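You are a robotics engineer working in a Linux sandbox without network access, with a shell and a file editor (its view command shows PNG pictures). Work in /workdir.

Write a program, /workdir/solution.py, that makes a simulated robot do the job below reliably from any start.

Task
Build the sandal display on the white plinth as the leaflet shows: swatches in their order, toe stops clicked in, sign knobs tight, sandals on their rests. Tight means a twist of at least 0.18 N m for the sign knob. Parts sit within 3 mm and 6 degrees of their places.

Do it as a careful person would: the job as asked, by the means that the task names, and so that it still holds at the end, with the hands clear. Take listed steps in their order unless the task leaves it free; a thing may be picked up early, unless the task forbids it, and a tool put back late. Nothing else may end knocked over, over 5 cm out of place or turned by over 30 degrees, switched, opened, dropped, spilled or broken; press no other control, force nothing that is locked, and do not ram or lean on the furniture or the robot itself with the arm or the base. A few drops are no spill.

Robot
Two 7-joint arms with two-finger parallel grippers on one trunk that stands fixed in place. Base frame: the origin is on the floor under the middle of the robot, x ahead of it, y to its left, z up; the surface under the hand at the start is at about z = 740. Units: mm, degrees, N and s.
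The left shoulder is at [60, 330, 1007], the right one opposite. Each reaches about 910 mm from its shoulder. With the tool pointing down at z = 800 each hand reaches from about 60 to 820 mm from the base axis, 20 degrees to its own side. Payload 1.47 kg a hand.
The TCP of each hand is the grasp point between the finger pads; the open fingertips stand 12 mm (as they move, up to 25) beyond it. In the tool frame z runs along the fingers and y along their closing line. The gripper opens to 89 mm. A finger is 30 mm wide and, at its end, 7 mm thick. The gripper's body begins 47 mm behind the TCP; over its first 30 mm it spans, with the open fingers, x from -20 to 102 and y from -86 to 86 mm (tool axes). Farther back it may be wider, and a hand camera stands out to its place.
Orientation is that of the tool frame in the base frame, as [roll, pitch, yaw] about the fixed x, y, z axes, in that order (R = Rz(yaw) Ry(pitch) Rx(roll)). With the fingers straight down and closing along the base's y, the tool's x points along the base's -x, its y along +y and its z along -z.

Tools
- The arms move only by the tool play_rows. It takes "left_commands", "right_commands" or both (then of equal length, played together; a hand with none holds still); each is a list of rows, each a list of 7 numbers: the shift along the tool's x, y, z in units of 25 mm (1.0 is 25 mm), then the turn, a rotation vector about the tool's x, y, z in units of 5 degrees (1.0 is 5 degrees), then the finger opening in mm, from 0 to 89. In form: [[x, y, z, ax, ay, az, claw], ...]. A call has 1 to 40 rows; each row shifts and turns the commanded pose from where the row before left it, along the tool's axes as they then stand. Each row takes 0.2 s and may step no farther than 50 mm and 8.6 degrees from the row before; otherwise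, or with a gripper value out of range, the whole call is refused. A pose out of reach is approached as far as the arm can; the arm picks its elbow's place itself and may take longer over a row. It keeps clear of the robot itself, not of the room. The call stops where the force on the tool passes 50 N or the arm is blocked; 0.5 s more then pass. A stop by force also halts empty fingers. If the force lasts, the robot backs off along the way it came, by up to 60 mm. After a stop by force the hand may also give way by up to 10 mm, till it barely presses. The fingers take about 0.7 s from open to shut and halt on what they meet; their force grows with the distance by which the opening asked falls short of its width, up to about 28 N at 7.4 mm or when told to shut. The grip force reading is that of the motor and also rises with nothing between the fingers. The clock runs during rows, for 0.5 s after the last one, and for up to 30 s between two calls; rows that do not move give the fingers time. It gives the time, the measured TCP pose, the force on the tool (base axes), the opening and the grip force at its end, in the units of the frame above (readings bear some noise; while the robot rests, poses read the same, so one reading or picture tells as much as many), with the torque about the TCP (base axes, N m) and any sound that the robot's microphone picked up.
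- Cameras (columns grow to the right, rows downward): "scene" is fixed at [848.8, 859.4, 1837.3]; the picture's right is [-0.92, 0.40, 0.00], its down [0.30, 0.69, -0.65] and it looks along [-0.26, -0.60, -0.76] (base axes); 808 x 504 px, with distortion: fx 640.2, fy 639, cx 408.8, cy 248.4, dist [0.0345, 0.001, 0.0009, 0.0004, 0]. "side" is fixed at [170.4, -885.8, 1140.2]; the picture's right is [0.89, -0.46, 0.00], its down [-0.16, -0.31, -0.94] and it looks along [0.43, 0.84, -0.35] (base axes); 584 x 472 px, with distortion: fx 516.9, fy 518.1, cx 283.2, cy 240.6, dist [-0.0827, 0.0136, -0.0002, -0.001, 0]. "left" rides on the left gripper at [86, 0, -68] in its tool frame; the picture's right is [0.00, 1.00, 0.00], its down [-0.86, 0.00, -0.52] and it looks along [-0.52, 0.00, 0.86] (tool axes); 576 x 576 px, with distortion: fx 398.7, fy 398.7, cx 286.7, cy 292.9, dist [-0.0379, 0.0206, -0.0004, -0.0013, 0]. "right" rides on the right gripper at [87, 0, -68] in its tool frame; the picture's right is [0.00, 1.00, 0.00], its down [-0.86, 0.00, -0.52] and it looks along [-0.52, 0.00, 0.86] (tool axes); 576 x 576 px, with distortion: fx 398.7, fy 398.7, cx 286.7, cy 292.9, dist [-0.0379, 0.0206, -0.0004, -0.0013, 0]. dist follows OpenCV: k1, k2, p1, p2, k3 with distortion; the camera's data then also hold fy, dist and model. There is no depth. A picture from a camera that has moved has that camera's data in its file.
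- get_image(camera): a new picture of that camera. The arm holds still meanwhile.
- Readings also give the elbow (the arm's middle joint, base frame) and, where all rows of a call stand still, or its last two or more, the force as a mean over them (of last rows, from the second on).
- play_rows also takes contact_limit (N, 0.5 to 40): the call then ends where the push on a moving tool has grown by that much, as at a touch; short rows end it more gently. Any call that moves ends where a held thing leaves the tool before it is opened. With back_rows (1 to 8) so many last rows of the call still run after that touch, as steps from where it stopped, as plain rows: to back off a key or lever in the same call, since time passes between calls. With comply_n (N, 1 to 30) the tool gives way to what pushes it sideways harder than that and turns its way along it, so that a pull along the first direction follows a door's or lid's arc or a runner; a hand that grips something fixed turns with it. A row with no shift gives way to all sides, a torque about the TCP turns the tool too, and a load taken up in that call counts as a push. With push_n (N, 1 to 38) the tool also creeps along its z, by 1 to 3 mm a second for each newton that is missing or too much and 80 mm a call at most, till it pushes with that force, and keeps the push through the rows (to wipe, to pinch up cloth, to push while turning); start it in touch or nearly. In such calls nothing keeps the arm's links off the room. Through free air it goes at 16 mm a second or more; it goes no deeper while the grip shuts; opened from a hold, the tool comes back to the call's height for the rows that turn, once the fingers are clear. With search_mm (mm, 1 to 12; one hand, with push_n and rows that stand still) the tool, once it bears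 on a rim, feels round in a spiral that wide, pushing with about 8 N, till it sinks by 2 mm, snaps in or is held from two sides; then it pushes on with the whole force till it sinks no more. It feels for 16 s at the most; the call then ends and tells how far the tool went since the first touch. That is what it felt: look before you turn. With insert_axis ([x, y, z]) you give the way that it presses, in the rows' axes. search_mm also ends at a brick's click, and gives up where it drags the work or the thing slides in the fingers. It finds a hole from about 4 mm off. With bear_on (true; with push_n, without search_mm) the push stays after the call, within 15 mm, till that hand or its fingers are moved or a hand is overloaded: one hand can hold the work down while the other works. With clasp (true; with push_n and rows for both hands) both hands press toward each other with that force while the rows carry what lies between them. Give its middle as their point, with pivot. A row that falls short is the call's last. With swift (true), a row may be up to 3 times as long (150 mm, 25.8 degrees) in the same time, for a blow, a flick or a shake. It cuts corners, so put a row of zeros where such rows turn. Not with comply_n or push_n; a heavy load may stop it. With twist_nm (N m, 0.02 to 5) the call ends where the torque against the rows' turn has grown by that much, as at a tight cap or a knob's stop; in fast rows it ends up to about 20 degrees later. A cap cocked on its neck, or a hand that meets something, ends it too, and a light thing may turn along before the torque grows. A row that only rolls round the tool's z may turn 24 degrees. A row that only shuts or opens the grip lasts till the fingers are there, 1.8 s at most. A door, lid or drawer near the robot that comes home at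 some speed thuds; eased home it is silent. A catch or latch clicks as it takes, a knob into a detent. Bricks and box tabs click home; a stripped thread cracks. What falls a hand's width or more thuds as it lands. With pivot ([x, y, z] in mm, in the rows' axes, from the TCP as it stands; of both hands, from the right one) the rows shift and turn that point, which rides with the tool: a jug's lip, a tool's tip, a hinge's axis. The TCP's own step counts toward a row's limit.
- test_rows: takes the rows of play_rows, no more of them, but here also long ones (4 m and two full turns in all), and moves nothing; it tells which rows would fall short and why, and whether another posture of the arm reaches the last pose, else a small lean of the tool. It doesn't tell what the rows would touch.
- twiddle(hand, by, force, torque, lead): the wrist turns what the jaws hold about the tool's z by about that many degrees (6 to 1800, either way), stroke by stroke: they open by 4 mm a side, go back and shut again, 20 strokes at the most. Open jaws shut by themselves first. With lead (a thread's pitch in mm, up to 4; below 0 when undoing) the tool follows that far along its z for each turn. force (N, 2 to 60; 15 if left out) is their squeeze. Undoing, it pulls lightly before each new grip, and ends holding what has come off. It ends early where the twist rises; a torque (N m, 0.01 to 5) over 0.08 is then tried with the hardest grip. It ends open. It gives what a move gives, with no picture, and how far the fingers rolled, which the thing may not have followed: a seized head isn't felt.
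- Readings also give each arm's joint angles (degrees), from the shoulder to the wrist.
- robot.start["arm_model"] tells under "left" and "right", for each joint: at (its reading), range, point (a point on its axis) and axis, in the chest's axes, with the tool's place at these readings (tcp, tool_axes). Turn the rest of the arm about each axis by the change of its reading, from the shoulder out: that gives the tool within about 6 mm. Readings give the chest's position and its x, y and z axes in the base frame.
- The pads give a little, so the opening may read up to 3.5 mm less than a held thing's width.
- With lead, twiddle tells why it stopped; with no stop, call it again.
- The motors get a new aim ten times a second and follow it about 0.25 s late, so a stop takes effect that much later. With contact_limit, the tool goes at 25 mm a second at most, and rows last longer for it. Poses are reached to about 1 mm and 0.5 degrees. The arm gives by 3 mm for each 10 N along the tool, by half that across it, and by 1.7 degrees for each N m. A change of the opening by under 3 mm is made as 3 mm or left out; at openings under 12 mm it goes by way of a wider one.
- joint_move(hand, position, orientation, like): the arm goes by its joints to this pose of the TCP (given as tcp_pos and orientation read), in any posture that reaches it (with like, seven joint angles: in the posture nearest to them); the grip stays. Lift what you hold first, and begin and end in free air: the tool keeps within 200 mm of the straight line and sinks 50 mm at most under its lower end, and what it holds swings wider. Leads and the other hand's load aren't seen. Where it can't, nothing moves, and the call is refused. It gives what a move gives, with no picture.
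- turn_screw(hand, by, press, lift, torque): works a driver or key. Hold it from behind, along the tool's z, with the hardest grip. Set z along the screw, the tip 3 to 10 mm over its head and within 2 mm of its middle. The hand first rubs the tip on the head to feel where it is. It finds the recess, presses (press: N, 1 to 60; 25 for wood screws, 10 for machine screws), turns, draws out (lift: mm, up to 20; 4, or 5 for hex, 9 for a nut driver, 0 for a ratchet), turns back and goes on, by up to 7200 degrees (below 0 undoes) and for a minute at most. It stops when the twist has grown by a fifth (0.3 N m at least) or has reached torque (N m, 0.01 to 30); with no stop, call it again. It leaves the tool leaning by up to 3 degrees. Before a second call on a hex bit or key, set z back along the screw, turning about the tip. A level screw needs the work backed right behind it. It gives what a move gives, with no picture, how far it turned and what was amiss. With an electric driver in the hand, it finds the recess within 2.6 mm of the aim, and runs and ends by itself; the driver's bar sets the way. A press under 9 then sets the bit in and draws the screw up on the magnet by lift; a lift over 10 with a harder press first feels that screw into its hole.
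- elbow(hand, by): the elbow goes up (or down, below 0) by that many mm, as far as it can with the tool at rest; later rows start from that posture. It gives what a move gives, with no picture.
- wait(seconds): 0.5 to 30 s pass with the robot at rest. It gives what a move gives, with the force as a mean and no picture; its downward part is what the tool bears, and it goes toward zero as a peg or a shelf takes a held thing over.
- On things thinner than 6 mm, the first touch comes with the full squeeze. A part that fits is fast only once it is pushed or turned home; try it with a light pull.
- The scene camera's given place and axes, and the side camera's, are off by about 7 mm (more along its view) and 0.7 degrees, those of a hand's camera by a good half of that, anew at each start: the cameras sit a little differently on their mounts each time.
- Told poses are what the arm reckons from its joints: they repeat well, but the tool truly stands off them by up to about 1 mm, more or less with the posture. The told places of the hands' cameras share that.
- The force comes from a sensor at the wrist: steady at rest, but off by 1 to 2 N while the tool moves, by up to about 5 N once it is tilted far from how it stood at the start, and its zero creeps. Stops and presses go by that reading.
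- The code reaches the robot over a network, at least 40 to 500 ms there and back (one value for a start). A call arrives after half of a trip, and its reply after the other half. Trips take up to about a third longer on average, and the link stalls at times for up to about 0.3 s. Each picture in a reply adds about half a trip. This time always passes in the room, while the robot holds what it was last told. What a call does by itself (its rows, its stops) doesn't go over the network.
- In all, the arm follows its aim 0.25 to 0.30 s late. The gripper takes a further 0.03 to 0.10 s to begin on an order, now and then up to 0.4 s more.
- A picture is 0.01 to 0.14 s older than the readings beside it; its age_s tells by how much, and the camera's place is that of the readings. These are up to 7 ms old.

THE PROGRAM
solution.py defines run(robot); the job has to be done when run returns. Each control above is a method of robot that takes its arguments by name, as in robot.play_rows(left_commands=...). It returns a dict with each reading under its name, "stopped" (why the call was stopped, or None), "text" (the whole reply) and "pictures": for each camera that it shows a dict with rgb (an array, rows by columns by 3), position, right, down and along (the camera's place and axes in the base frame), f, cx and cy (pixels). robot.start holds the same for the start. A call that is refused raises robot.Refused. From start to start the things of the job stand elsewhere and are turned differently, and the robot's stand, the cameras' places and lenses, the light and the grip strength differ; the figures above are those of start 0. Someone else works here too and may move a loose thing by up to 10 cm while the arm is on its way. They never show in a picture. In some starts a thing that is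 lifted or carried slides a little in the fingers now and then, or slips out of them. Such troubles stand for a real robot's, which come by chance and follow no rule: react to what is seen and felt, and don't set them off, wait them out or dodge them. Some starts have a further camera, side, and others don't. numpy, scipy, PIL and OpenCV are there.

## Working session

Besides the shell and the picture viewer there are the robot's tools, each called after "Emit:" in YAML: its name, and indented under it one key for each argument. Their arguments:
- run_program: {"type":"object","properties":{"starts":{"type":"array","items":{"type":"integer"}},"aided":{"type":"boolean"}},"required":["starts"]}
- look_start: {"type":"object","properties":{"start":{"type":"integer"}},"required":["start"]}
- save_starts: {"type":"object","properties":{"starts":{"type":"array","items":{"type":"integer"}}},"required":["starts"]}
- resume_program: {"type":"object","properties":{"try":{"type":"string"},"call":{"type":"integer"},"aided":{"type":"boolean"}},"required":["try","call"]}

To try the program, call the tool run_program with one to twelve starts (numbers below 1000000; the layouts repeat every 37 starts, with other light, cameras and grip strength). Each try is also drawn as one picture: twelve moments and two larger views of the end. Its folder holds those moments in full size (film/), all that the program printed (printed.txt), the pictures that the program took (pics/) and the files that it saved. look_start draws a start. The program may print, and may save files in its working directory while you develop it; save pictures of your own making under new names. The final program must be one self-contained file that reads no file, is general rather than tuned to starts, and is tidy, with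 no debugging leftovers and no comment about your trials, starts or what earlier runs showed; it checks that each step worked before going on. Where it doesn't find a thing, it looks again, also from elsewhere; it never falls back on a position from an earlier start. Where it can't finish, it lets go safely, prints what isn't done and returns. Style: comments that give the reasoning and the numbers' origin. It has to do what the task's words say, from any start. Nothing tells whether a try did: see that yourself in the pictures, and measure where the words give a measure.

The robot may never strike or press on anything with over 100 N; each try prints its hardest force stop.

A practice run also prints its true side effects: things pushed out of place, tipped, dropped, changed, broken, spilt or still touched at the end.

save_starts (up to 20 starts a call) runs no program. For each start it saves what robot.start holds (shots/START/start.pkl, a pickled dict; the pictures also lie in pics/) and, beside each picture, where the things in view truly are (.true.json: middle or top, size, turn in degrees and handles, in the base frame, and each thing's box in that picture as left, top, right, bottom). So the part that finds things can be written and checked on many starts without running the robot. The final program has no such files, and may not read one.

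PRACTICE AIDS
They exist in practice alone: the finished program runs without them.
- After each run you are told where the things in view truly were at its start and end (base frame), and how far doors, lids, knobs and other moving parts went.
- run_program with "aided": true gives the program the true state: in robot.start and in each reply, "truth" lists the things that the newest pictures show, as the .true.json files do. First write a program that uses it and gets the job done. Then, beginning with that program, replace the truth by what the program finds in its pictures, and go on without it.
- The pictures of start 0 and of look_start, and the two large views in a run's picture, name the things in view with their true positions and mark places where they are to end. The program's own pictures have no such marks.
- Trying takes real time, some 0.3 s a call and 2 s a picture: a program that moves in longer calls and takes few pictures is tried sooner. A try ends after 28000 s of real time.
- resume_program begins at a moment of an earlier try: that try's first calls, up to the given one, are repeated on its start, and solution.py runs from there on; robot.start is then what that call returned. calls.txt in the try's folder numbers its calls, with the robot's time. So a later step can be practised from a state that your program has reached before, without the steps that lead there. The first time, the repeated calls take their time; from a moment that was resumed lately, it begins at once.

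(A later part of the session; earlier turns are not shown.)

```bash
cd /workdir; ls; cat /tmp/ed.py; cat src/i_porter.py
```

```text
__pycache__
dev
mk.sh
pics
runs
shots
solution.py
src
start0
v
import sys
def sub(f,a,b,n=1):
    p='/workdir/'+f; s=open(p).read()
    if s.count(a)<1 or (n==1 and s.count(a)!=1): print('!! %s: %d matches for %r'%(f,s.count(a),a[:70])); return
    open(p,'w').write(s.replace(a,b))
def between(f,a,b,new):
    "replace from the start of a up to (not including) b"
    p='/workdir/'+f; s=open(p).read(); i=s.index(a); j=s.index(b,i+1) if b else len(s)
    open(p,'w').write(s[:i]+new+s[j:])
B,C,Dd,Ee,F,H,I,J=['src/'+x+'.py' for x in 'b_models c_vision d_body e_arm f_parts h_bench i_porter j_builder'.split()]


# ----------------------------------------------------------------------------------------------
# Carrying: choosing a grip that suits both ends of the way, picking up, and setting in.
# ----------------------------------------------------------------------------------------------

APPROACH = 45.0        # back along the fingers; from there the hand camera has the part in mid-picture
HOVER = 14.0           # between a carried part and the mouth of its seat
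TOUCH = 3.5            # N; the force reading wavers by up to 2 N while the tool moves


class Place:
    """Where a part is to go: equally good poses in a frame, or on another part, its base.

    It goes in along its z by depth. Where it is wobbly, rubbing round on the rim would shift the seat
    or swivel the part in the fingers; where it yields, not even a touch is felt. A fine fit is only
    tried from upright. settles is how the part sinks when it is let go, and lean how many degrees it
    may then be off (the task allows 6)."""

    onward, in_air = 0.0, False

    def __init__(self, poses, depth=0.0, base=None, frame=np.eye(4), wobbly=False, yields=False, fine=False,
                 settles=np.eye(4), lean=5.5):
        self.poses, self.depth, self.base, self.frame = poses, depth, base, frame
        self.wobbly, self.yields, self.fine, self.settles, self.lean = wobbly, yields, fine, settles, lean

    def goals(self):
        return (self.base.pose if self.base else self.frame) @ self.poses

    def has(self, part):
        """The task allows 3 mm. In a seat, all that counts is that the part is down in it."""
        goal = self.goals()[0] @ self.settles
        off, turn = part.miss(goal)
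        if self.depth and part.turns == 4:     # a thin bar's turn shows poorly, and its square socket sets it
            turn = angle(part.pose[:3, 2], goal[:3, 2])
        proud = (part.middle() - apply(goal, part.shape.middle))[2]
        log('miss', part.name, round(off, 1), round(proud, 1), round(turn, 1), truth_error(part))  #DEV
        return off < (4.5 if self.depth else 2.8) and proud < np.clip(0.55 * self.depth, 2.5, 4) and turn < self.lean


class Stopover(Place):
    """Poses at which a part can be gripped anew: lying somewhere, or in mid-air by the other hand.

    onward is what the rest of the way then costs, for each arm that brings it, pose and grip."""

    def __init__(self, poses, onward=0.0, in_air=False):
        super().__init__(poses)
        self.onward, self.in_air = onward, in_air


def stand_off(arm, tools, hand, obstacles):
    """For each tool pose, the shift to where it is approached from, and whether that is free.

    That is back along the fingers, or straight up where the arm cannot reach so far back."""
    back = -APPROACH * tools[:, :3, 2]
    back[np.isinf(Posture(arm.shoulder, shifted(tools, back)).strain())] = APPROACH * Z
    gaps, strain = arm.room(shifted(tools, back), hand, obstacles)
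    return back, (gaps > 2.5) & np.isfinite(strain)


class Prices:
    """For each pose of a part and each of some grips: the tool's pose, heading and stand-off, how far
    the fingers can open there, and a cost in seconds. slacks are openings beyond the part, with costs."""

    def __init__(self, arm, holds, tools, slacks, obstacles):
        self.tools = tools
        widths, size = np.array([grip.width for grip in holds]), self.tools.shape[:2]
        posture = Posture(arm.shoulder, self.tools.reshape(-1, 4, 4))
        self.heading = arm.bearing(self.tools[..., :3, 3]) + posture.roll.reshape(size)
        self.cost, self.opening, self.back = np.full(size, np.inf), np.zeros(size), np.zeros(size + (3,))
        strain = posture.strain().reshape(size)
        for width, (slack, extra) in itertools.product(set(widths), slacks):
            todo = np.isfinite(strain) & (self.tools[..., 2, 2] < 0.1) & (widths == width) & np.isinf(self.cost)
            gaps = np.zeros(size)
            gaps[todo] = arm.room(self.tools[todo], hand_boxes(width, width + slack), obstacles)[0]
            todo &= gaps > 1.8
            self.back[todo], free = stand_off(arm, self.tools[todo], hand_boxes(width + slack), obstacles)
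            self.cost[todo] = np.where(free, (extra + 8 * strain + 2 * ramp(gaps, 6, 1.8))[todo], np.inf)
            self.opening[todo] = width + slack

    def like(self, i, k):
        """Which entries have the tool turned within 25 degrees of that entry's."""
        return np.einsum('...ij,ij', self.tools[..., :3, :3], self.tools[i, k, :3, :3]) > 1 + 2 * np.cos(np.radians(25))


class Errand:
    """One planned pick and place."""

    def __init__(self, arm, part, grip, opening, way, back, place, choice):
        self.arm, self.part, self.grip, self.opening, self.way, self.back = arm, part, grip, opening, way, back
        self.place, self.choice = place, choice


def way_in(goal, depth):
    """The direction out of a seat; on a flat top that is simply up."""
    return goal[:3, 2] if depth else Z


def cheapest(costs, count):
    order = np.argsort(costs)[:count]
    return order[np.isfinite(costs[order])]


class Porter(Bench):
    def taking(self, part, poses, holds):
        """Each arm's prices for gripping the part at some poses."""
        tools = poses[:, None] @ np.array([grip.tool for grip in holds])
        holding = [grown(arm.own_boxes(), 10) for arm in self.arms if arm.part]
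        obstacles, slacks = np.vstack([self.surroundings([part])] + holding), ((16, 0), (8, 4), (5, 10))
        return [Prices(arm, holds, tools, () if arm.part else slacks, obstacles) for arm in self.arms]

    def giving(self, part, place, holds):
        """Each arm's prices for setting the part in, and for each goal the shift to where it hovers first."""
        tools = place.goals()[:, None] @ np.array([grip.tool for grip in holds])
        above = np.array([way_in(goal, place.depth) for goal in place.goals()]) * (place.depth + HOVER)
        giving = [Prices(arm, holds, tools, ((10, 0),), self.surroundings([part])) for arm in self.arms]
        for arm, prices in zip(self.arms, giving):
            hovering = Posture(arm.shoulder, shifted(tools, above[:, None]).reshape(-1, 4, 4))
            prices.cost += 4 * hovering.strain().reshape(tools.shape[:2]) + [grip.cost for grip in holds]
        return giving, above

    def plan(self, part, place, limit=np.inf):
        """The cheapest errand that brings a part to a place, or None."""
        as_it_lies = isinstance(place, Stopover) and abs(angle(place.poses[0, :3, 2], Z) - part.tilt()) < 45
        starts, holds = part.pose @ part.alike(), part.grips + (part.rough_grips if as_it_lies else [])
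        taking, (giving, above) = self.taking(part, starts, holds), self.giving(part, place, holds)
        # The hand turns by 40 degrees a second, and a change of arms takes a few seconds.
        total = np.array([(a.cost + np.abs(a.heading - arm.stance().heading) / 80 + 4 * self.parked(arm))[:, None]
                          + b.cost + np.abs(a.heading[:, None] - b.heading) / 40
                          for arm, a, b in zip(self.arms, taking, giving)]) + place.onward
        for attempt in range(16):
            side, i, j, k = np.unravel_index(total.argmin(), total.shape)
            if not total[side, i, j, k] < limit:
                return None
            arm, grip, opening = self.use(self.arms[side]), holds[k], taking[side].opening[i, k]
            if attempt == 8:
                self.unwind(arm)
            pick, put, back = taking[side].tools[i, k], giving[side].tools[j, k], taking[side].back[i, k]
            tries = 200 if attempt > 2 else 0
            way = self.way_to(arm, shifted(pick, back), opening, tries)
            log('plan', part.name, arm.name, round(total[side, i, j, k], 1), 'grip', grip.width, grip.tool[:3, 3], round(angle(grip.tool[:3, 2], -Z)), 'open', opening, 'headings', round(taking[side].heading[i, k]), round(giving[side].heading[j, k]), 'way', bool(way))  #DEV
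            if not way:
                total[side] += 6 * taking[side].like(i, k)[:, None]
                total[side, i, :, k] = np.inf
            elif self.can_carry(arm, part, grip, way, pick, put, above[j], tries):
                part.pose = starts[i]
                return Errand(arm, part, grip, opening, way, back, place, j)
            else:
                total[side] += 6 * giving[side].like(j, k)
                total[side, i, j, k] = np.inf
        return None

    def can_carry(self, arm, part, grip, way, pick, put, above, tries):
        obstacles = self.surroundings([part]) if self.other(arm).part else self.obstacles(arm, [part])
        hand = np.vstack([hand_boxes(grip.width), moved(part.shape.boxes, inverse(grip.tool))])
        lift = self.lift_needed(arm, pick, hand, obstacles)
        passed = np.array([shifted(pick, (way[-1].p - pick[:3, 3]) / 2),
                           shifted(put, above / 2), backed(put, APPROACH / 2)])
        if lift is None or arm.room(passed, hand_boxes(grip.width + 8), obstacles)[0].min() < 1.5:
            log('  no lift or passage', lift)  #DEV
            return False
        down = Stance.near(pick, way[-1].heading)
        for hover in arm.stances(shifted(put, above)):
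            ends = down.at(down.p + Z * lift), hover, hand, hand, obstacles
            onward = arm.route(*ends) or arm.detour(*ends, tries)
            # While the other hand still holds the part, test_rows would find that arm in the way.
            if onward and arm.reaches(way + [down] + ([] if self.other(arm).part else onward + [hover.at(put[:3, 3])])):
                return True
        log('  no onward', bool(onward))  #DEV
        return False

    @staticmethod
    def lift_needed(arm, tool, hand, obstacles):
        """How far the hand must rise till its load is out of any hole and clear of its neighbours."""
        heights = np.arange(15, 140, 5.0)
        clear = arm.room(shifted(tool, heights[:, None] * Z), hand, obstacles)[0] >= 7
        return heights[clear.argmax()] if clear.any() else None

    def resting_poses(self, part, lie, goal):
        """Poses of all headings at up to three free, flat spots on the way to the goal.

        A part that is laid on its side may be let go 5 mm early, which leaves room for the fingertips."""
        body = (corners(part.shape.boxes).reshape(-1, 3) - part.shape.middle) @ lie.T
        long, wide = np.abs(body[:, :2]).max(0)
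        x, y = np.mgrid[-150:320:15, -450:451:15].reshape(2, -1)
        floor, turns = floor_height(x, y), spin(np.arange(0, 360, 15)[:, None] * Z)
        rim = np.vstack([oblong(long * share + 8, wide + 8, 0) for share in (0.5, 1)]) @ np.swapaxes(turns, 1, 2)
        under_rim = floor_height(x[:, None, None] + rim[..., 0], y[:, None, None] + rim[..., 1])
        flat, spots = (under_rim == floor[:, None, None]).all(2), self.kit @ pose(np.c_[x, y, floor][:, None], turns)
        # Room is wanted above for the hand, and lower down from the row of wells and from the recess.
        hollows = np.vstack([box((-140, 75), (108, 136), (0, 6)), box((-145, -119), (-140, -88), (0, 6))])
        around, room = self.surroundings([part]), np.zeros(flat.shape)
        layers = ((30, 110), around), ((4, 30), np.vstack([around[FLOORS:], moved(hollows, self.kit)]))
        room[flat] = np.minimum(*(clearance(moved(box((-long, long), (-wide, wide), heights), spots[flat]), obstacles)
                                  for heights, obstacles in layers))
        points, ends = spots[:, 0, :3, 3], (part.middle(), goal[:3, 3])
        far = np.max([np.linalg.norm(points - self.arms[int(end[1] < 0)].shoulder, axis=1) for end in ends], axis=0)
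        away = [np.linalg.norm(points - end, axis=1) for end in ends]
        cost = (np.where(away[0] > 40, np.maximum(far, 560) + 0.2 * sum(away), np.inf)[:, None]
                - np.where(room > 10, 8 * room, -np.inf))
        poses = []
        for _ in range(3):
            apart = np.linalg.norm(points - points[cost.min(1).argmin()], axis=1)[:, None]
            near = np.where(apart < 35, cost, np.inf)
            poses += [spots[i, k] for k, i in enumerate(near.argmin(0)) if np.isfinite(near[i, k])]
            cost = np.where(apart < 70, np.inf, cost)
        height = 5 * (lie[2, 2] < 0.5) - body[:, 2].min()
        return np.reshape(poses, (-1, 4, 4)) @ pose(Z * height, lie) @ pose(-part.shape.middle)

    def last_grips(self, part, place, slant=0):
        """For each arm, the best 20 of the grips with at least that slant that can set the part in, and their costs."""
        slanted = np.array([angle(grip.tool[:3, 2], -Z) >= slant for grip in part.grips])
        costs = [np.where(slanted, prices.cost.min(0), np.inf) for prices in self.giving(part, place, part.grips)[0]]
        return [([part.grips[k] for k in cheapest(cost, 20)], cost[cheapest(cost, 20)]) for cost in costs]

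    def lying_stopover(self, part, place):
        """Where a bar, which does not stand by itself, can be laid so that it can be taken at a slant."""
        poses = self.resting_poses(part, spin(Y * 90), place.goals()[0])
        poses = poses[:, None] @ pose(R=spin([UP, Z * 180]))
        onward = np.full(len(poses), np.inf)
        for side, (holds, costs) in enumerate(self.last_grips(part, place, 40)):
            if holds:
                prices = self.taking(part, shifted(poses, -5 * Z).reshape(-1, 4, 4), holds)[side]
                onward = np.minimum(onward, (prices.cost + costs).reshape(len(poses), -1).min(1))
        return Stopover(poses.reshape(-1, 4, 4), np.repeat(onward, 2)[:, None])

    def meeting(self, part, place):
        """Poses in mid-air, tried at random, in which the other hand can take the part as it needs it."""
        def strains(arm, tools):
            strain = Posture(arm.shoulder, tools.reshape(-1, 4, 4)).strain().reshape(tools.shape[:-2])
            return np.where(tools[..., 2, 2] < 0.05, 8 * strain + 2 * tools[..., 2, 2], np.inf)

        def sweep(grip, tool):
            """What the hand takes up as it comes to a grip or leaves it."""
            return np.vstack([moved(hand_boxes(grip.width, grip.width + 16), backed(tool, mm)) for mm in (0, APPROACH)])

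        points = self.dice.uniform((360, -160, self.kit[2, 3] + 170), (500, 160, self.kit[2, 3] + 300), (1500, 3))
        poses = pose(points, Rotation.random(len(points), self.dice).as_matrix()) @ pose(-part.shape.middle)
< truncated lines 260-309 >
...= errand.arm, errand.part, errand.grip
        arm.follow(errand.way, errand.opening)
        planned, part.sure, view = part.pose, False, self.snap(arm)
        unloaded = arm.read('contact_force')[2]
        if not self.confirm(part, view, IN_A_HAND if self.other(arm).part else STANDING):
            # Where a part has gone, none of its edges show. A few may only mean a poor background.
            part.missed += 1
            if part.missed < 2 or fit(part.shape, planned, [view], self.things([part]), STANDING)[1] < part.proof / 2:
                raise Trouble(f'the {part.name} is not where it was')
        off, turn = part.miss(planned)
        if off > 6 or turn > 8:
            raise Trouble(f'the {part.name} has moved')
        tool = part.pose @ grip.tool
        arm.settle(shifted(tool, errand.back), 1.0)
        if not arm.straight_to(tool, mm=6, contact_limit=6)['stopped']:
            arm.settle(tool, 0.8)
        elif np.linalg.norm((arm.tool() - tool)[:3, 3]) > 2.5:
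            self.withdraw(arm)
            raise Trouble(f'the fingers met something at the {part.name}')
        arm.grip(0)
        log('gripped', part.name, arm.width(), grip.width, truth_error(part))  #DEV
        # The pads centre the part and turn it square; along them it stays where it was.
        arm.part, arm.span = part, np.clip(arm.width() + 1, 12, grip.width + 3) if grip.rough else grip.width
        arm.held = pose((inverse(arm.tool()) @ tool)[:3, 3] * (1, 0, 1)) @ inverse(grip.tool)
        if not arm.holds():
            self.let_go(arm, errand.opening)
            raise Trouble(f'the fingers did not get the {part.name}')

    def pick(self, errand):
        arm, part = errand.arm, errand.part
        unloaded = self.close_in(errand)
        taken_from, part.pose, part.missed = arm.tool() @ arm.held, None, 0
        lift = self.lift_needed(arm, arm.tool(), arm.hand(), self.obstacles(arm)) or 60.0
        source = Place(taken_from[None], max(lift - 12, 0) if angle(taken_from[:3, 2], Z) < 8 else 0)
        arm.fallback, arm.seats = (source, 0), [taken_from] if source.depth else []
        if arm.shift(Z * lift, mm=12)['stopped'] or not arm.holds():
            raise Trouble(f'the {part.name} did not come along')
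        log('  load', unloaded - arm.read('contact_force')[2])  #DEV
        if unloaded - arm.read('contact_force')[2] > 5:        # no part weighs half as much
            arm.straight_to(taken_from @ inverse(arm.held), mm=4)
            self.let_go(arm, errand.opening)
            raise Trouble(f'the {part.name} is wedged and lifts what it stands in')

    def pass_on(self, errand, place):
        """Hold the part out to the other hand; returns that hand's errand."""
        giver, part = errand.arm, errand.part
        self.go(giver, errand.place.goals()[errand.choice] @ inverse(giver.held))
        self.check_hold(giver, self.snap(giver))
        part.pose = giver.tool() @ giver.held
        errand = self.plan(part, place)
        if not errand:
            raise Trouble(f'the other hand cannot take the {part.name} over')
        self.close_in(errand)
        errand.arm.fallback, errand.arm.seats = (place, errand.choice), []
        self.let_go(giver, giver.span + 10)
        with contextlib.suppress(Trouble):     # the other hand may get away even if this one has to stay
            self.park(giver)
        part.pose = None
        return errand

    def check_hold(self, arm, view):
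        """See whether the held part has slid down or swivelled between the pads, and if so, refit it.

        The hand camera sees it from one side only, so only a change that shows across the line of sight
        counts. Returns whether the picture bears out how the part is thought to sit."""
        part, before, across = arm.part, view.tool @ arm.held, view.tool[:3, 1]
        if not arm.holds():
            raise Trouble(f'the {part.name} has slipped out')
        down = unit(across * across[2] - Z)
        axes = np.c_[np.cross(across, down), across, down]
        firm_share = fit(part.shape, before, [view], (), (0.3, 0.3, 0.3, 0.3, 0.4, 0.3), (6, 4, 3, 2, 2), axes)[1]
        sliding = (0.3, 0.3, 4, 0.3, 3, 0.3)
        free, share, length = fit(part.shape, before, [view], (), sliding, (24, 16, 10, 5, 3, 2, 2), axes)
        sunk = (apply(free, part.shape.middle) - apply(before, part.shape.middle)) @ down
        log('in hand', part.name, round(firm_share, 2), round(share, 2), round(length), 'sunk', round(sunk, 1), round(across @ spin_of(free[:3, :3] @ before[:3, :3].T), 1), truth_error(part, before), truth_error(part, free))  #DEV
        show(part, free, view, self, 'hand %.2f' % share)  #DEV
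        DEV['views'][-1]['held'] = (part.name, arm.held) if 'DEV' in globals() else 0  #DEV
        if length > 60 and share > max(0.5, firm_share + 0.17):
            points = part.shape.points[visible_edges(part.shape, free, view, ())[0]]
            old, new = apply(before, points), apply(free, points)
            shown = np.sqrt((np.cross(new - old, unit(old - view.eye)) ** 2).sum(1).mean())
            if shown > max(1.5 if sunk > 0 else 3, abs(sunk) / 2.3):
                log('  SLID', shown)  #DEV
                arm.held = inverse(view.tool) @ free
                return True
        return firm_share > 0.36

    def inspect_hold(self, arm):
        """Find out how a long part sits in the hand, with a second picture from the other hand, taken side on."""
        arm.shift(Z * 25, mm=12)
        part, other, tool, views = arm.part, self.other(arm), arm.tool(), [self.snap(arm)]
        across, before = tool[:3, 1], tool @ arm.held

        def side_on(sight, tools):
            return 0.3 * np.minimum(angle(sight, across - 0.6 * Z), angle(sight, -across - 0.6 * Z))

        part.pose = before
        with contextlib.suppress(Trouble):
            views.append(self.look(other, *framing(part.shape, before), side_on, [part], leans=(-35, -20, -5, 60, 75)))
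        with contextlib.suppress(Trouble):
            self.park(other)
        part.pose, pads, things = None, apply(tool, Z * 12), self.things([part])
        starts = [shifted(turned(before, spin(across * swivel + np.cross(across, Z) * cant), pads), -Z * sunk)
                  for sunk, swivel, cant in itertools.product((0, 8, 16, 24), (0, 10, -10), (0, 6, -6))]
        T, share, _ = best_fit(part.shape, starts, views, things, (5, 5, 8, 6, 6, 3), (20, 12, 8, 5, 3, 2, 2))
        firm_share = fit(part.shape, before, views, things, (0.7, 0.7, 0.7, 0.3, 0.3, 0.3), (4, 3, 2, 2))[1]
        log('inspect', part.name, round(firm_share, 2), round(share, 2), truth_error(part, before), truth_error(part, T))  #DEV
        for view in views: show(part, T, view, self, 'inspect %.2f' % share)  #DEV
        if len(views) == 2 and share > max(part.proof, firm_share + 0.08):
            arm.held = inverse(tool) @ T

    def put(self, arm, place, choice):
        """Carry the held part to a place, set it in and let go."""
        part = arm.part
        arm.seats = arm.seats[:1] + ([place.goals()[0]] if place.depth else [])

        def aim():
            goal = place.goals()[choice]
            return goal @ inverse(arm.held), way_in(goal, place.depth)

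        def hover():
            tool, axis = aim()
            return shifted(tool, axis * (place.depth + HOVER))

        self.go(arm, hover())
        for attempt in range(3):
            view = self.snap(arm)
            doubtful = not self.check_hold(arm, view) or attempt == 1
            if place.base:
                view.others = np.vstack([view.others, moved(part.shape.boxes, view.tool @ arm.held)])
                self.confirm(place.base, view, place.base.play)
            if doubtful and place.depth and part.shape.size.max() > 60:
                self.inspect_hold(arm)
                self.go(arm, hover())
            # A part may have slid in the fingers unseen, so it counts as in once it is well down.
            # The look after letting go decides, and a closer one if there is any doubt.
            short = self.lower(arm, *aim(), place)
            if short < (min(0.55 * place.depth, 7) if place.depth else 9):
                self.let_go(arm, arm.span + 10)
                part.pose = place.goals()[choice] @ place.settles
                part.sure = short < 1.6 and part.tilt() < 30 and self.confirm(part, self.snap(arm), more=0.14)
                return
            arm.straight_to(hover(), mm=12)
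        raise Trouble(f'the {part.name} does not go into its place')

    def lower(self, arm, tool, axis, place):
        """Bring the tool down along the axis to a pose, feeling for the mouth of the seat.

        Returns how far the part stays short of its seat."""
        def short():
            return (arm.tool() - tool)[:3, 3] @ axis

        def descend(to, mm, limit=TOUCH):
            arm.shift(axis * (to - short()), mm, contact_limit=limit)
            if not arm.holds():
                raise Trouble(f'the {arm.part.name} has slipped out')

        def enters():
            descend(0 if place.yields else depth - 6, 1.5)
            log('  touch', round(short(), 1), 'of', depth, (arm.tool() - tool)[:3, 3], arm.read('contact_force'))  #DEV
            return short() < depth - 3 and not (place.yields and self.toe_height(arm, place.base) < level - 1.3)

        def allow_for_slide():
            """A touch above the mouth is on its rim: the part has slid down in the fingers by so much."""
            slid = short() - depth
            if slid > 1:
                log('  slid by touch', slid)  #DEV
                arm.held = shifted(arm.held, -slid * axis @ tool[:3, :3])
                tool[:3, 3] += slid * axis

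        depth = place.depth
        if arm.straight_to(shifted(tool, axis * (depth + 4)), mm=8, contact_limit=6)['stopped']:
            allow_for_slide()
        arm.settle(shifted(tool, axis * (depth + 4)))
        level = self.toe_height(arm, place.base) if place.yields else None
        entered = enters() or not depth
        allow_for_slide()
        if place.wobbly:
            # Taps in rings, 1.3 mm apart: about the play of the pins in their holes.
            taps = list(np.vstack([ring(1.3 * k, 0, count=5 * k) for k in (1, 2, 3, 4)]) @ spin(swing(Z, axis)).T)
            while taps and not entered:
                arm.shift(axis * (depth + 2.5 - short()))
                arm.settle(shifted(tool, axis * (depth + 2.5) + taps.pop(0)))
                entered = enters()
            if not entered:
                return depth
        elif not entered:
            # A chamfer leads the part in if the hand gives way; the spiral might drag the loose board.
            arm.press(-axis, 8, comply_n=2)
            log('  give', round(short(), 1), (arm.tool() - tool)[:3, 3])  #DEV
            if short() > depth - 3:
                arm.press(-axis, 9, search_mm=4)
                log('  search', round(short(), 1), (arm.tool() - tool)[:3, 3])  #DEV
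        if depth > 6 and 1.5 < short() < depth - 3:
            descend(-3, 4 if depth > 12 else 1.5, 5)
            if short() > min(0.55 * depth, 7):
                arm.press(-axis, 11, search_mm=1.5)
        log('  seated', round(short(), 1), (arm.tool() - tool)[:3, 3], arm.read('contact_force'))  #DEV
        return short()

    def pinch(self, part, T):
        """Shut the fingers on a part as if it were at that pose, which sets it straight in its seat."""
        seen, part.pose = part.pose, T
        errand = self.plan(part, Place(T[None]))
        if not errand:
            part.pose = seen
            return False
        arm, tool = errand.arm, part.pose @ errand.grip.tool
        arm.follow(errand.way, errand.opening)
        arm.straight_to(tool, mm=6, contact_limit=6)
        arm.settle(tool)
        arm.grip(0)
        arm.grip(errand.opening)
        self.withdraw(arm)
        return True

    def toe_height(self, arm, base):
        """A rest's toe gives way to 2 N, so only a picture tells that a pin has missed its hole."""
        view = self.snap(arm)
        view.others = np.vstack([view.others, moved(arm.part.shape.boxes, view.tool @ arm.held)])
        nodding = (0.2, 0.5, 1, 0.5, 3, 1)
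        T, share, _ = fit(base.shape, base.pose, [view], self.things([base]), nodding, (16, 10, 5, 3, 2, 2))
        log('  toe', round(share, 2), apply(T, TOE_HOLE) - apply(base.pose, TOE_HOLE))  #DEV
        show(base, T, view, self, 'toe %.2f' % share)  #DEV
        if share < base.proof:
            raise Trouble(f'the {base.name} is not where it was')
        return apply(T, TOE_HOLE)[2]

    def let_go(self, arm, opening):
        arm.part.pose, arm.part = arm.tool() @ arm.held, None
        arm.grip(max(opening, 14))             # under 12 mm the fingers go by way of a wider opening
        self.withdraw(arm)

    @staticmethod
    def withdraw(arm):
        tool = arm.tool()
        arm.straight_to(shifted(tool, stand_off(arm, tool[None], arm.hand(), ())[0][0]), mm=20)

    def recover(self):
        """After trouble: put back what is still held, and note where anything else was lost."""
        for arm in self.arms:
            if arm.part and arm.holds():
                with contextlib.suppress(Trouble):
                    self.use(arm)
                    arm.part.pose = None
                    arm.shift(Z * (self.lift_needed(arm, arm.tool(), arm.hand(), self.obstacles(arm)) or 30), mm=12)
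                    self.put(arm, *arm.fallback)
                log('could not put back') if arm.part else 0  #DEV
            if arm.part:
                part, at = arm.part, apply(arm.tool() @ arm.held, arm.part.shape.middle)
                if arm.holds():
                    arm.shift(Z * -300, mm=5, contact_limit=TOUCH)
                self.let_go(arm, arm.span + 16)
                part.lose(at, arm.seats)

    def bring(self, part, place):
        """Find a part, carry it to its place and see it there; after any trouble, look and try again."""
        regripped, failures = False, 0
        for _ in range(12):
            try:
                if not part.sure:
                    self.locate(part)
                if place.has(part):
                    return
                errand = self.next_errand(part, place, regripped)
                self.pick(errand)
                if errand.place.in_air:
                    errand = self.pass_on(errand, place)
                self.put(errand.arm, errand.place, errand.choice)
                regripped = part.tilt() < 10
            except Trouble as trouble:
                print(f'Setback: {trouble}.')
                log('TROUBLE', trouble)  #DEV
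                self.recover()
                failures += 3 if isinstance(trouble, Lost) else 1
                if failures > 5:
                    raise
                if failures % 2 == 0:
                    self.check_plinth()
                    part.sure = False
        raise Trouble(f'the {part.name} does not stay in its place')
```

```bash
cd /workdir; sed -n 255,315p src/i_porter.py
```

```text
                        (giver, poses[j] @ grip.tool), (taker, backed(tools[j, apart[j].argmin()], APPROACH / 2)))]
                    if clearance(bodies[0][None], bodies[1])[0] > 24:
                        offers.append((side, poses[j], k, apart[j].min()))
        onward = np.full((2, 1, len(offers), len(part.grips)), np.inf)
        for j, (side, _, k, cost) in enumerate(offers):
            onward[side, 0, j, k] = cost
        log('meeting offers', len(offers))  #DEV
        return Stopover(np.array([offer[1] for offer in offers]), onward, in_air=True)

    def next_errand(self, part, place, regripped):
        """Straight to the place if that is easy; else by way of a stopover, where it is gripped anew."""
        def choices():
            if not (place.fine and part.tilt() > 10):
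                yield place, np.inf if regripped or not part.stands else 28
            if part.stands:
                yield Stopover(self.resting_poses(part, np.eye(3), place.goals()[0])), np.inf
                yield place, np.inf
                yield Stopover(self.resting_poses(part, spin(Y * 90), place.goals()[0])), np.inf
            elif part.turns > 2:
                yield self.lying_stopover(part, place), np.inf
            if part.shape.size.max() > 100:
                yield self.meeting(part, place), np.inf

        for stop_at, limit in choices():
            errand = len(stop_at.poses) and self.plan(part, stop_at, limit)
            if errand:
                return errand
        raise Trouble(f'no grip brings the {part.name} to its place')

    def close_in(self, errand):
        """Go to a part, see that it is still there, and shut the fingers on it.

        Returns the upward force that the wrist read while the hand was still free."""
        arm, part, grip = errand.arm, errand.part, errand.grip
        arm.follow(errand.way, errand.opening)
        planned, part.sure, view = part.pose, False, self.snap(arm)
        unloaded = arm.read('contact_force')[2]
        if not self.confirm(part, view, IN_A_HAND if self.other(arm).part else STANDING):
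            # Where a part has gone, none of its edges show. A few may only mean a poor background.
            part.missed += 1
            if part.missed < 2 or fit(part.shape, planned, [view], self.things([part]), STANDING)[1] < part.proof / 2:
                raise Trouble(f'the {part.name} is not where it was')
        off, turn = part.miss(planned)
        if off > 6 or turn > 8:
            raise Trouble(f'the {part.name} has moved')
        tool = part.pose @ grip.tool
        arm.settle(shifted(tool, errand.back), 1.0)
        if not arm.straight_to(tool, mm=6, contact_limit=6)['stopped']:
            arm.settle(tool, 0.8)
        elif np.linalg.norm((arm.tool() - tool)[:3, 3]) > 2.5:
            self.withdraw(arm)
            raise Trouble(f'the fingers met something at the {part.name}')
        arm.grip(0)
        log('gripped', part.name, arm.width(), grip.width, truth_error(part))  #DEV
        # The pads centre the part and turn it square; along them it stays where it was.
        arm.part, arm.span = part, np.clip(arm.width() + 1, 12, grip.width + 3) if grip.rough else grip.width
        arm.held = pose((inverse(arm.tool()) @ tool)[:3, 3] * (1, 0, 1)) @ inverse(grip.tool)
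        if not arm.holds():
            self.let_go(arm, errand.opening)
            raise Trouble(f'the fingers did not get the {part.name}')
```

```bash
cd /workdir; cat src/j_builder.py src/z_run.py
```

```text
# ----------------------------------------------------------------------------------------------
# Building: the leaflet's steps, with the two-handed press of a toe stop and the turning of a knob.
# ----------------------------------------------------------------------------------------------

SIDES = {1: 'left', -1: 'right'}
POST_HEIGHT = {1: 55.0, -1: 85.0}      # the leaflet has the short post on the left
SLOT_DEPTH = 11.0
IN_SLOT = pose(Z * (26 - SLOT_DEPTH))
SIGN_Z, ROD_TOP = 134.5, 205.0         # on the poles' shoulders
KNOB_Z, THREAD = 190.5, 6.0            # a knob's foot when tight, and how far it is screwed down (pitch 1 mm)
SAG = pose((-0.6, 0, 1.3), spin(Y * -5))       # a rest hangs toe down by the play of its tenon
SANDAL_X = 3.5
STOP_PROUD = 0.6                       # a toe stop's shoulder over the rest before it clicks
TIGHT = 0.24                           # N m: the 0.18 asked for, and the torque reading's scatter twice over


class Builder(Porter):
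    def __init__(self, robot):
        super().__init__(robot)
        self.swatches = {colour: swatch(colour) for colour in PRINTED}
        self.holder, self.ticket, self.sign = holder(), ticket(), sign()
        self.posts = {1: post('short post', POST_HEIGHT[1]), -1: post('long post', POST_HEIGHT[-1])}
        self.rests, self.stops, self.poles, self.knobs = (
            {side: make(f'{word} {name}') for side, word in SIDES.items()}
            for make, name in ((rest, 'shoe rest'), (stop, 'toe stop'), (pole, 'sign pole'), (knob, 'sign knob')))
        self.sandals = {side: sandal(f'{word} sandal', side) for side, word in SIDES.items()}
        groups = (self.swatches, self.posts, self.rests, self.stops, self.poles, self.knobs, self.sandals)
        self.parts = [self.holder, self.ticket, self.sign] + [part for group in groups for part in group.values()]
        self.order = []

    def steps(self):
        """The leaflet's steps in their order, as words and what does them."""
        steps = [('finding the plinth and the parts, and reading the leaflet', self.take_stock)]
        steps += [(f'swatch {k + 1} of 5', functools.partial(self.set_swatch, k)) for k in range(len(WELLS))]
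        steps += [('ticket holder', self.set_holder), ('ticket', self.set_ticket)]
        for words, work in (('post', self.set_post), ('shoe rest', self.set_rest), ('toe stop', self.set_stop),
                            ('sign pole', self.set_pole), ('sign', None), ('sign knob', self.set_knob),
                            ('sandal', self.set_sandal)):
            steps += [(f'{word} {words}', functools.partial(work, side)) for side, word in SIDES.items()] if work else [
                (words, self.set_sign)]
        return steps + [('seeing that no jolt has tipped the ticket', self.set_ticket)]

    def take_stock(self):
        views = self.find_kit()
        # These come standing in their racks; each is looked at before it is gripped.
        racked = [(self.ticket, pose((-144.5, 406, -13), spin(Y * 4)))]
        for side in SIDES:
            racked += [(self.posts[side], pose((20, side * RACK_Y, -14))),
                       (self.poles[side], pose((75, side * RACK_Y, -14))),
                       (self.stops[side], pose((-35, side * RACK_Y, 6))),
                       (self.rests[side], pose((-9.9, side * PEG_Y, -3), spin(Y * -3.5)))]
        for part, T in racked:
            part.pose, part.sure = self.kit @ T, True
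        for group in ([*self.sandals.values(), self.sign],
                      [part for part in self.swatches.values() if part.colour != 'black'],
                      [self.holder, self.swatches['black'], *self.knobs.values()]):
            self.spot(group, views)
        leftward = [0 if part.pose is None else part.pose[1, 3] - self.kit[1, 3] for part in self.knobs.values()]
        if leftward[0] < leftward[1]:
            self.knobs[1].pose, self.knobs[-1].pose = self.knobs[-1].pose, self.knobs[1].pose
        self.unseen = self.unseen[:0]
        self.order = self.read_leaflet()

    def on_plinth(self, part, x, y, z, depth, **options):
        return Place(pose((x, y, z)) @ part.alike(), depth, frame=self.kit, **options)

    def set_swatch(self, k):
        part = self.swatches[self.order[k]]
        self.bring(part, self.on_plinth(part, *WELLS[k], -SEAT_DEPTH, SEAT_DEPTH))

    def set_holder(self):
        self.bring(self.holder, self.on_plinth(self.holder, *RECESS, -SEAT_DEPTH, SEAT_DEPTH, fine=True))

    def set_ticket(self):
        """The ticket keeps its print toward the robot, as it has in its stand.

        The slot's play lets it lean by 7 degrees, and any lean creeps that far; upright, it stands by itself."""
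        self.holder.pose = max(self.holder.pose @ self.holder.alike(), key=lambda T: T[:3, 0] @ self.kit[:3, 0])
        for _ in range(10):
            self.bring(self.ticket, Place(IN_SLOT[None], SLOT_DEPTH, self.holder, lean=9))
            lean = self.ticket_lean()
            if lean is None:
                self.ticket.sure = False
            elif abs(lean) < 2.5:
                return
            else:                              # a leaning ticket has its foot at the far side of the slot
                self.pinch(self.ticket, self.holder.pose @ shifted(IN_SLOT, X * -0.07 * lean))
        raise Trouble('the ticket does not stay upright')

    def ticket_lean(self):
        """How many degrees the ticket leans away from the robot, by a look along its slot; None if it isn't there."""
        card, base = self.ticket, self.holder

        def edge_on(sight, tools):
            return 40 * np.abs(sight @ base.pose[:3, 0]) + 0.1 * angle(sight, -Z)

        view = self.look(self.use(self.nearer(card.middle())), *framing(card.shape, card.pose), edge_on, [card, base])
        self.confirm(base, view, base.play)
        upright, things = base.pose @ IN_SLOT, self.things([card])
        pivot = apply(upright, Z * SLOT_DEPTH / 2)
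        starts = [turned(upright, spin(upright[:3, 1] * lean), pivot) for lean in (0, 3.5, -3.5, 7, -7)]
        T, share, _ = best_fit(card.shape, starts, [view], things, (0.4, 1.5, 0.2, 0.2, 1.5, 0.5), (5, 3, 2, 2))
        lean = np.degrees(apply(inverse(upright) @ T, Z * 42)[0] / (42 - SLOT_DEPTH / 2))
        log('ticket lean', lean, share, truth_error(card, T))  #DEV
        show(card, T, view, self, 'lean %.1f' % lean)  #DEV
        return lean if share > 0.2 else None   # seen edge on, few of its edges show

    def set_post(self, side):
        self.bring(self.posts[side], self.on_plinth(self.posts[side], 0, side * POST_Y, 0, 22.5))

    def rest_place(self, side):
        return self.on_plinth(self.rests[side], 0, side * POST_Y, POST_HEIGHT[side], 18, settles=SAG)

    def set_rest(self, side):
        self.rests[side].play = (1.5, 1.5, 0.3, 1, 0.7, 5)
        self.bring(self.rests[side], self.rest_place(side))

    def set_stop(self, side):
        part, base, snaps = self.stops[side], self.rests[side], self.link.snaps
        # Of the pin's 7.8 mm, 4.5 are put in; that keeps it up, and it drops the rest of its way by itself.
        loose = Place(pose(TOE_HOLE + Z * 3.3) @ part.alike(), 4.5, base, wobbly=True, yields=True, lean=15,
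                      settles=pose(Z * (STOP_PROUD - 3.3)))
        for _ in range(3):
            self.bring(part, loose)
            if self.link.snaps == snaps:
                self.click(part, base, self.rest_place(side).goals()[0])
            if self.link.snaps > snaps:
                self.square(base, self.rest_place(side))
                part.pose = base.pose @ pose(TOE_HOLE)
                return
            part.sure = False
        raise Trouble(f'the {part.name} does not click in')

    def fingertip_poses(self, arm, point, normal, leans, obstacles):
        """Poses in which the shut fingers touch a point of a face with their lowest edge, the easiest first."""
        rolls, leans = np.reshape(np.meshgrid(np.arange(-165, 166, 15), leans), (2, -1))
        axes = tool_axes(arm.bearing(point) + rolls, leans)
        tips = oblong(15, 7, fingertip(0)) @ np.swapaxes(axes, 1, 2)
        heights = tips @ normal
        touching = heights < heights.min(1, keepdims=True) + 2
        contact = (tips * touching[..., None]).sum(1) / touching.sum(1, keepdims=True)
        tools = pose(point - contact + normal * (contact @ normal - heights.min(1))[:, None], axes)
        gaps, strain = np.stack([arm.room(shifted(tools, Z * up), hand_boxes(0), obstacles)
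                                 for up in (8, APPROACH)], axis=1)
        cost = np.where(gaps.min(0) > 4, 10 * strain.max(0) + 0.1 * np.abs(leans) + np.abs(rolls) / 60, np.inf)
        return [(cost[k], tools[k]) for k in np.argsort(cost) if np.isfinite(cost[k])]

    def pressing_poses(self, stop_top, heel, normal, without):
        """Which arm presses and which holds down, and their poses: the easiest pairs that keep clear of each other."""
        pairs, around = [], self.surroundings(without)
        for presser in self.arms:
            helper = self.other(presser)
            for cost, tool in self.fingertip_poses(presser, stop_top, Z, (0,), around)[:10]:
                taken = [grown(presser.body(shifted(tool, Z * up), hand_boxes(0)), 20) for up in (0, 30)]
                obstacles = np.vstack([around] + taken)
                for more, other in self.fingertip_poses(helper, heel, normal, (0, 15, 25, 35, -15, -25), obstacles)[:2]:
                    pairs.append((cost + more, presser, tool, helper, other))
        return [pair[1:] for pair in sorted(pairs, key=lambda pair: pair[0])]

    def click(self, part, base, level):
        """Press a toe stop home. The toe hangs free, so the other hand holds the heel down meanwhile."""
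        level = pose(level[:3, 3], spin(Z * yaw_of(base.pose)))
        top, heel = apply(level, [TOE_HOLE + Z * (STOP_HEIGHT + STOP_PROUD), (90, 0, rest_top(90))])
        normal = level[:3, :3] @ spin(Y * -REST_SLOPE) @ Z
        for presser, tool, helper, other in self.pressing_poses(top, heel, normal, [part, base])[:8]:
            with contextlib.suppress(Trouble):
                self.use(presser)
                self.go(presser, shifted(tool, Z * 30), 0.0)
                self.go(helper, shifted(other, Z * 30), 0.0)
                break
            log('  click poses', 'failed')  #DEV
        else:
            raise Trouble(f'the hands find no room to press the {part.name} in')
        hands, homes = (presser, helper), [shifted(tool, Z * 1.5), other]
        helper.straight_to(other, mm=2.5)
        helper.settle(other)
        presser.straight_to(homes[0], mm=6, contact_limit=TOUCH)
        presser.settle(pose((*tool[:2, 3], presser.tool()[2, 3]), tool[:3, :3]))
        zeros, aimed, snaps = [arm.read('contact_force')[2] for arm in hands], np.zeros((2, 3)), self.link.snaps

        def both(shifts, count):
            rows = {f'{arm.name}_commands': arm.shift_rows(by / count, np.inf) * count + arm.still(2)
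                    for arm, by in zip(hands, shifts)}
            return self.link.call('play_rows', **rows)['stopped']

        # Each arm gives by about 0.6 mm for each newton, and sideways too. The steps make up for
        # that, so that the rest stays level. The robot would break off at 50 N.
        for _ in range(24):
            forces = [arm.read('contact_force')[2] - zero for arm, zero in zip(hands, zeros)]
            if self.link.snaps > snaps or forces[0] > 39:
                log('  press', np.round(forces, 1), [(arm.tool() - home)[:3, 3] for arm, home in zip(hands, homes)], self.link.snaps - snaps, presser.width())  #DEV
                break
            shifts = 0.7 * np.array([(home - arm.tool())[:3, 3] for arm, home in zip(hands, homes)])
            shifts[0, 2] = -2.5
            shifts[1, 2] = np.clip(shifts[1, 2] - 2.0 * (forces[0] > 1.5), -4, 1) * (forces[1] < 42)
            aimed += shifts
            if both(shifts, 2):
                aimed[:] = 0
                break
        both(-aimed + [Z * 4, Z * 0.01], 8)
        presser.straight_to(shifted(tool, Z * 30))
        helper.shift(Z * 14, mm=2)
        helper.straight_to(shifted(other, Z * 30))
        self.park(helper)

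    def square(self, part, place):
        """Turn a rest straight on its post, if need be, by shutting the fingers on it."""
        for _ in range(3):
            points = apply(part.pose, [(-130, 0, 5), (0, 0, 26), (90, 0, 42)])
            arm = self.use(self.nearer(part.middle()))
            if not self.confirm(part, self.look(arm, points, 290, from_new_side([], 0), [part]), part.play):
                raise Trouble(f'the {part.name} is no longer on its post')
            askew = wrap(yaw_of(part.pose) - yaw_of(self.kit))
            log('askew', askew, truth_error(part))  #DEV
            if abs(askew) < 1.2 or not self.pinch(part, place.goals()[0] @ place.settles):
                break
        if not place.has(part):
            raise Trouble(f'the {part.name} stays askew')

    def set_pole(self, side):
        self.check_plinth()
        self.bring(self.poles[side], self.on_plinth(self.poles[side], POLE_X, side * POLE_Y, 0, 27, wobbly=True))

    def set_sign(self):
        self.sign.play = (1.5, 1.5, 0.2, 0.2, 1, 0.7)
        self.bring(self.sign, self.on_plinth(self.sign, POLE_X, 0, SIGN_Z, ROD_TOP - SIGN_Z, wobbly=True))

    def set_knob(self, side):
        part, (x, y, _) = self.knobs[side], self.sight_pole(side)
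        depth = ROD_TOP - KNOB_Z - THREAD
        self.bring(part, self.on_plinth(part, x, y, KNOB_Z + THREAD, depth, wobbly=True, fine=True))
        self.tighten(part)

    def sight_pole(self, side):
        """Where a pole's rod is, in the kit's frame. A picture from the front tells its y, one from the side its x."""
        part, views = self.poles[side], []
        T = self.kit @ pose((POLE_X, side * POLE_Y, 0))
        points = apply(T, [Z * ROD_TOP, Z * (SIGN_Z - 40)])
        arm = self.use(self.nearer(points[0]))
        for slant in (X, -side * Y):
            views.append(self.look(arm, points, 230, lambda sight, tools: 0.4 * angle(sight, 0.7 * slant - Z),
                                   [part, self.sign], leans=(-35, -20, 0, 20, 40, 55)))
        seen, share, _ = fit(part.shape, T, views, self.things([part]), (2, 2, 0.2, 0.15, 0.15, 3), (8, 5, 3, 2, 2))
        log('rod', share, apply(inverse(T) @ seen, Z * ROD_TOP), [view.camera[:3, 2] for view in views], truth_error(part, seen))  #DEV
        for view in views: show(part, seen, view, self, 'rod %.2f' % share)  #DEV
        if share > 0.25:
            part.pose = seen
        return apply(inverse(self.kit) @ part.pose, Z * ROD_TOP)

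    def stroke_for(self, part):
        """An arm over a knob, and the stroke that it has: the tool's pose at its start, and its angle.

        Where the knob is too far for an upright hand, the hand leans and circles round it."""
        foot, obstacles = part.pose[:3, 3], self.surroundings([part, self.sign])
        rolls = np.arange(160, -161, -8)
        arms = sorted(self.arms, key=lambda arm: abs(arm.shoulder[1] - foot[1]))
        for lean, arm in itertools.product((0, 10, 20, 30, 38), arms):
            axes = tool_axes(arm.bearing(foot) + rolls, lean)
            tools = pose(foot + Z * (4.5 + 15 * np.sin(np.radians(lean))) - fingertip(27) * axes[..., 2], axes)
            posture = Posture(arm.shoulder, tools)
            free = arm.room(shifted(tools, Z * -THREAD), hand_boxes(27, 37), obstacles)[0] > 1.8
            free &= (posture.stretch < 632) & (np.abs(posture.roll) < 165)
            runs = [list(run) for good, run in itertools.groupby(range(len(rolls)), free.__getitem__) if good]
            run = max(runs, key=len, default=[])
            while len(run) > 11:
                way = self.way_to(self.use(arm), backed(tools[run[0]], APPROACH), 37.0)
                if way and arm.reaches(way + [Stance.near(tools[k], way[-1].heading + rolls[k] - rolls[run[0]])
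                                              for k in run[::3] + run[-1:]]):
                    arm.follow(way, 37.0)
                    log('stroke', arm.name, lean, rolls[run[0]], rolls[run[-1]])  #DEV
                    return arm, tools[run[0]], float(rolls[run[0]] - rolls[run[-1]])
                run = run[2:-2]
        raise Trouble(f'no hand can turn the {part.name}')

    def tighten(self, part):
        """Screw a knob down, stroke by stroke, and then ease it on till the wrist feels it tight."""
        arm, start, stroke = self.stroke_for(part)
        before = part.pose
        if not self.confirm(part, self.snap(arm), (2, 2, 0.3, 0.2, 0.2, 1)):
            raise Trouble(f'the {part.name} is no longer on its rod')
        centre, start = part.pose[:3, 3], shifted(start, (part.pose - before)[:3, 3] * (1, 1, 0))

        def turn(degrees, per_row, still=1, **options):
            here, count = arm.tool(), max(1, int(np.ceil(abs(degrees) / per_row)))
            poses = np.array([turned(here, spin(Z * degrees * k / count), centre) for k in range(1, count + 1)])
            return arm.play(rows_through(here, poses, arm.opening) + arm.still(still), **options)

        def twist():
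            return (arm.read('ft_torque') + np.cross(arm.tool()[:3, 3] - centre, arm.read('contact_force')) / 1000)[2]

        def gone():
            return heading - arm.stance().heading

        arm.straight_to(start, mm=6, contact_limit=6)
        heading, total, felt, drifts = arm.stance().heading, 0.0, [], []

        def tight():
            """Two readings show it, or the pads have been slipping for a while at a lesser twist that will do."""
            return len(felt) > 1 and (np.mean(felt[-2:]) > TIGHT or np.sum(np.array(felt) > TIGHT - 0.04) > 14)

        while not tight() and total < 360 * (THREAD + 3):
            arm.settle(shifted(start, Z * -min(total / 360, THREAD)), 0.6)
            arm.play(arm.still(3))
            zero = twist()
            arm.grip(0)
            if not -4 < arm.width() - 27 < 2:
                break
            seated = bool(felt) or bool(turn(-stroke, ROW_DEGREES, twist_nm=0.1)['stopped'])
            log('  stroke', round(total), round(gone()), round(twist() - zero, 3), arm.read('contact_force'), (arm.tool() - start)[:3, 3], seated)  #DEV
            if not seated:                     # the reading drifts as a leaning hand circles
                drifts.append((twist() - zero) / stroke)
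            while seated and not tight() and gone() < stroke - 4:
                turn(-4, 4, still=3)
                felt.append(twist() - zero - np.median(drifts or [0]) * gone())
            log('  ease', round(gone()), np.round(np.array(felt) * 100).astype(int).tolist()) if seated else 0  #DEV
            if np.sum(felt[-3:]) < 3 * 0.06 and np.max(felt, initial=0) < 0.15:
                felt = []                      # something else had stopped the stroke
            total += gone()
            arm.grip(37)
            if not tight():
                turn(gone(), 24, swift=True)
        arm.grip(37)
        self.withdraw(arm)
        part.pose = shifted(part.pose, Z * -THREAD)
        if not tight():
            raise Trouble(f'the {part.name} does not get tight')
        print(f'The {part.name} is tight, at {np.mean(felt[-2:]):.2f} N m after {total / 360:.1f} turns.')

    def set_sandal(self, side):
        """The leaflet's plan has the middle of the sandal over the post."""
        on_slope = pose((SANDAL_X, 0, rest_top(SANDAL_X)), spin(Y * -REST_SLOPE))
        self.bring(self.sandals[side], Place(on_slope[None], base=self.rests[side]))

    def clear_hands(self):
        for work in [self.recover] + [functools.partial(self.park, arm) for arm in self.arms]:
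            try:
                work()
            except Trouble as trouble:
                print(f'While taking the hands away: {trouble}.')


def run(robot):
    builder = Builder(robot)
    steps = builder.steps()
    try:
        while steps:
            steps[0][1]()
            steps.pop(0)
    except Trouble as trouble:
        print(f'Stopped: {trouble}. Not done: {", ".join(words for words, _ in steps)}.')
    else:
        print('The sandal display is built.')
    builder.clear_hands()
```

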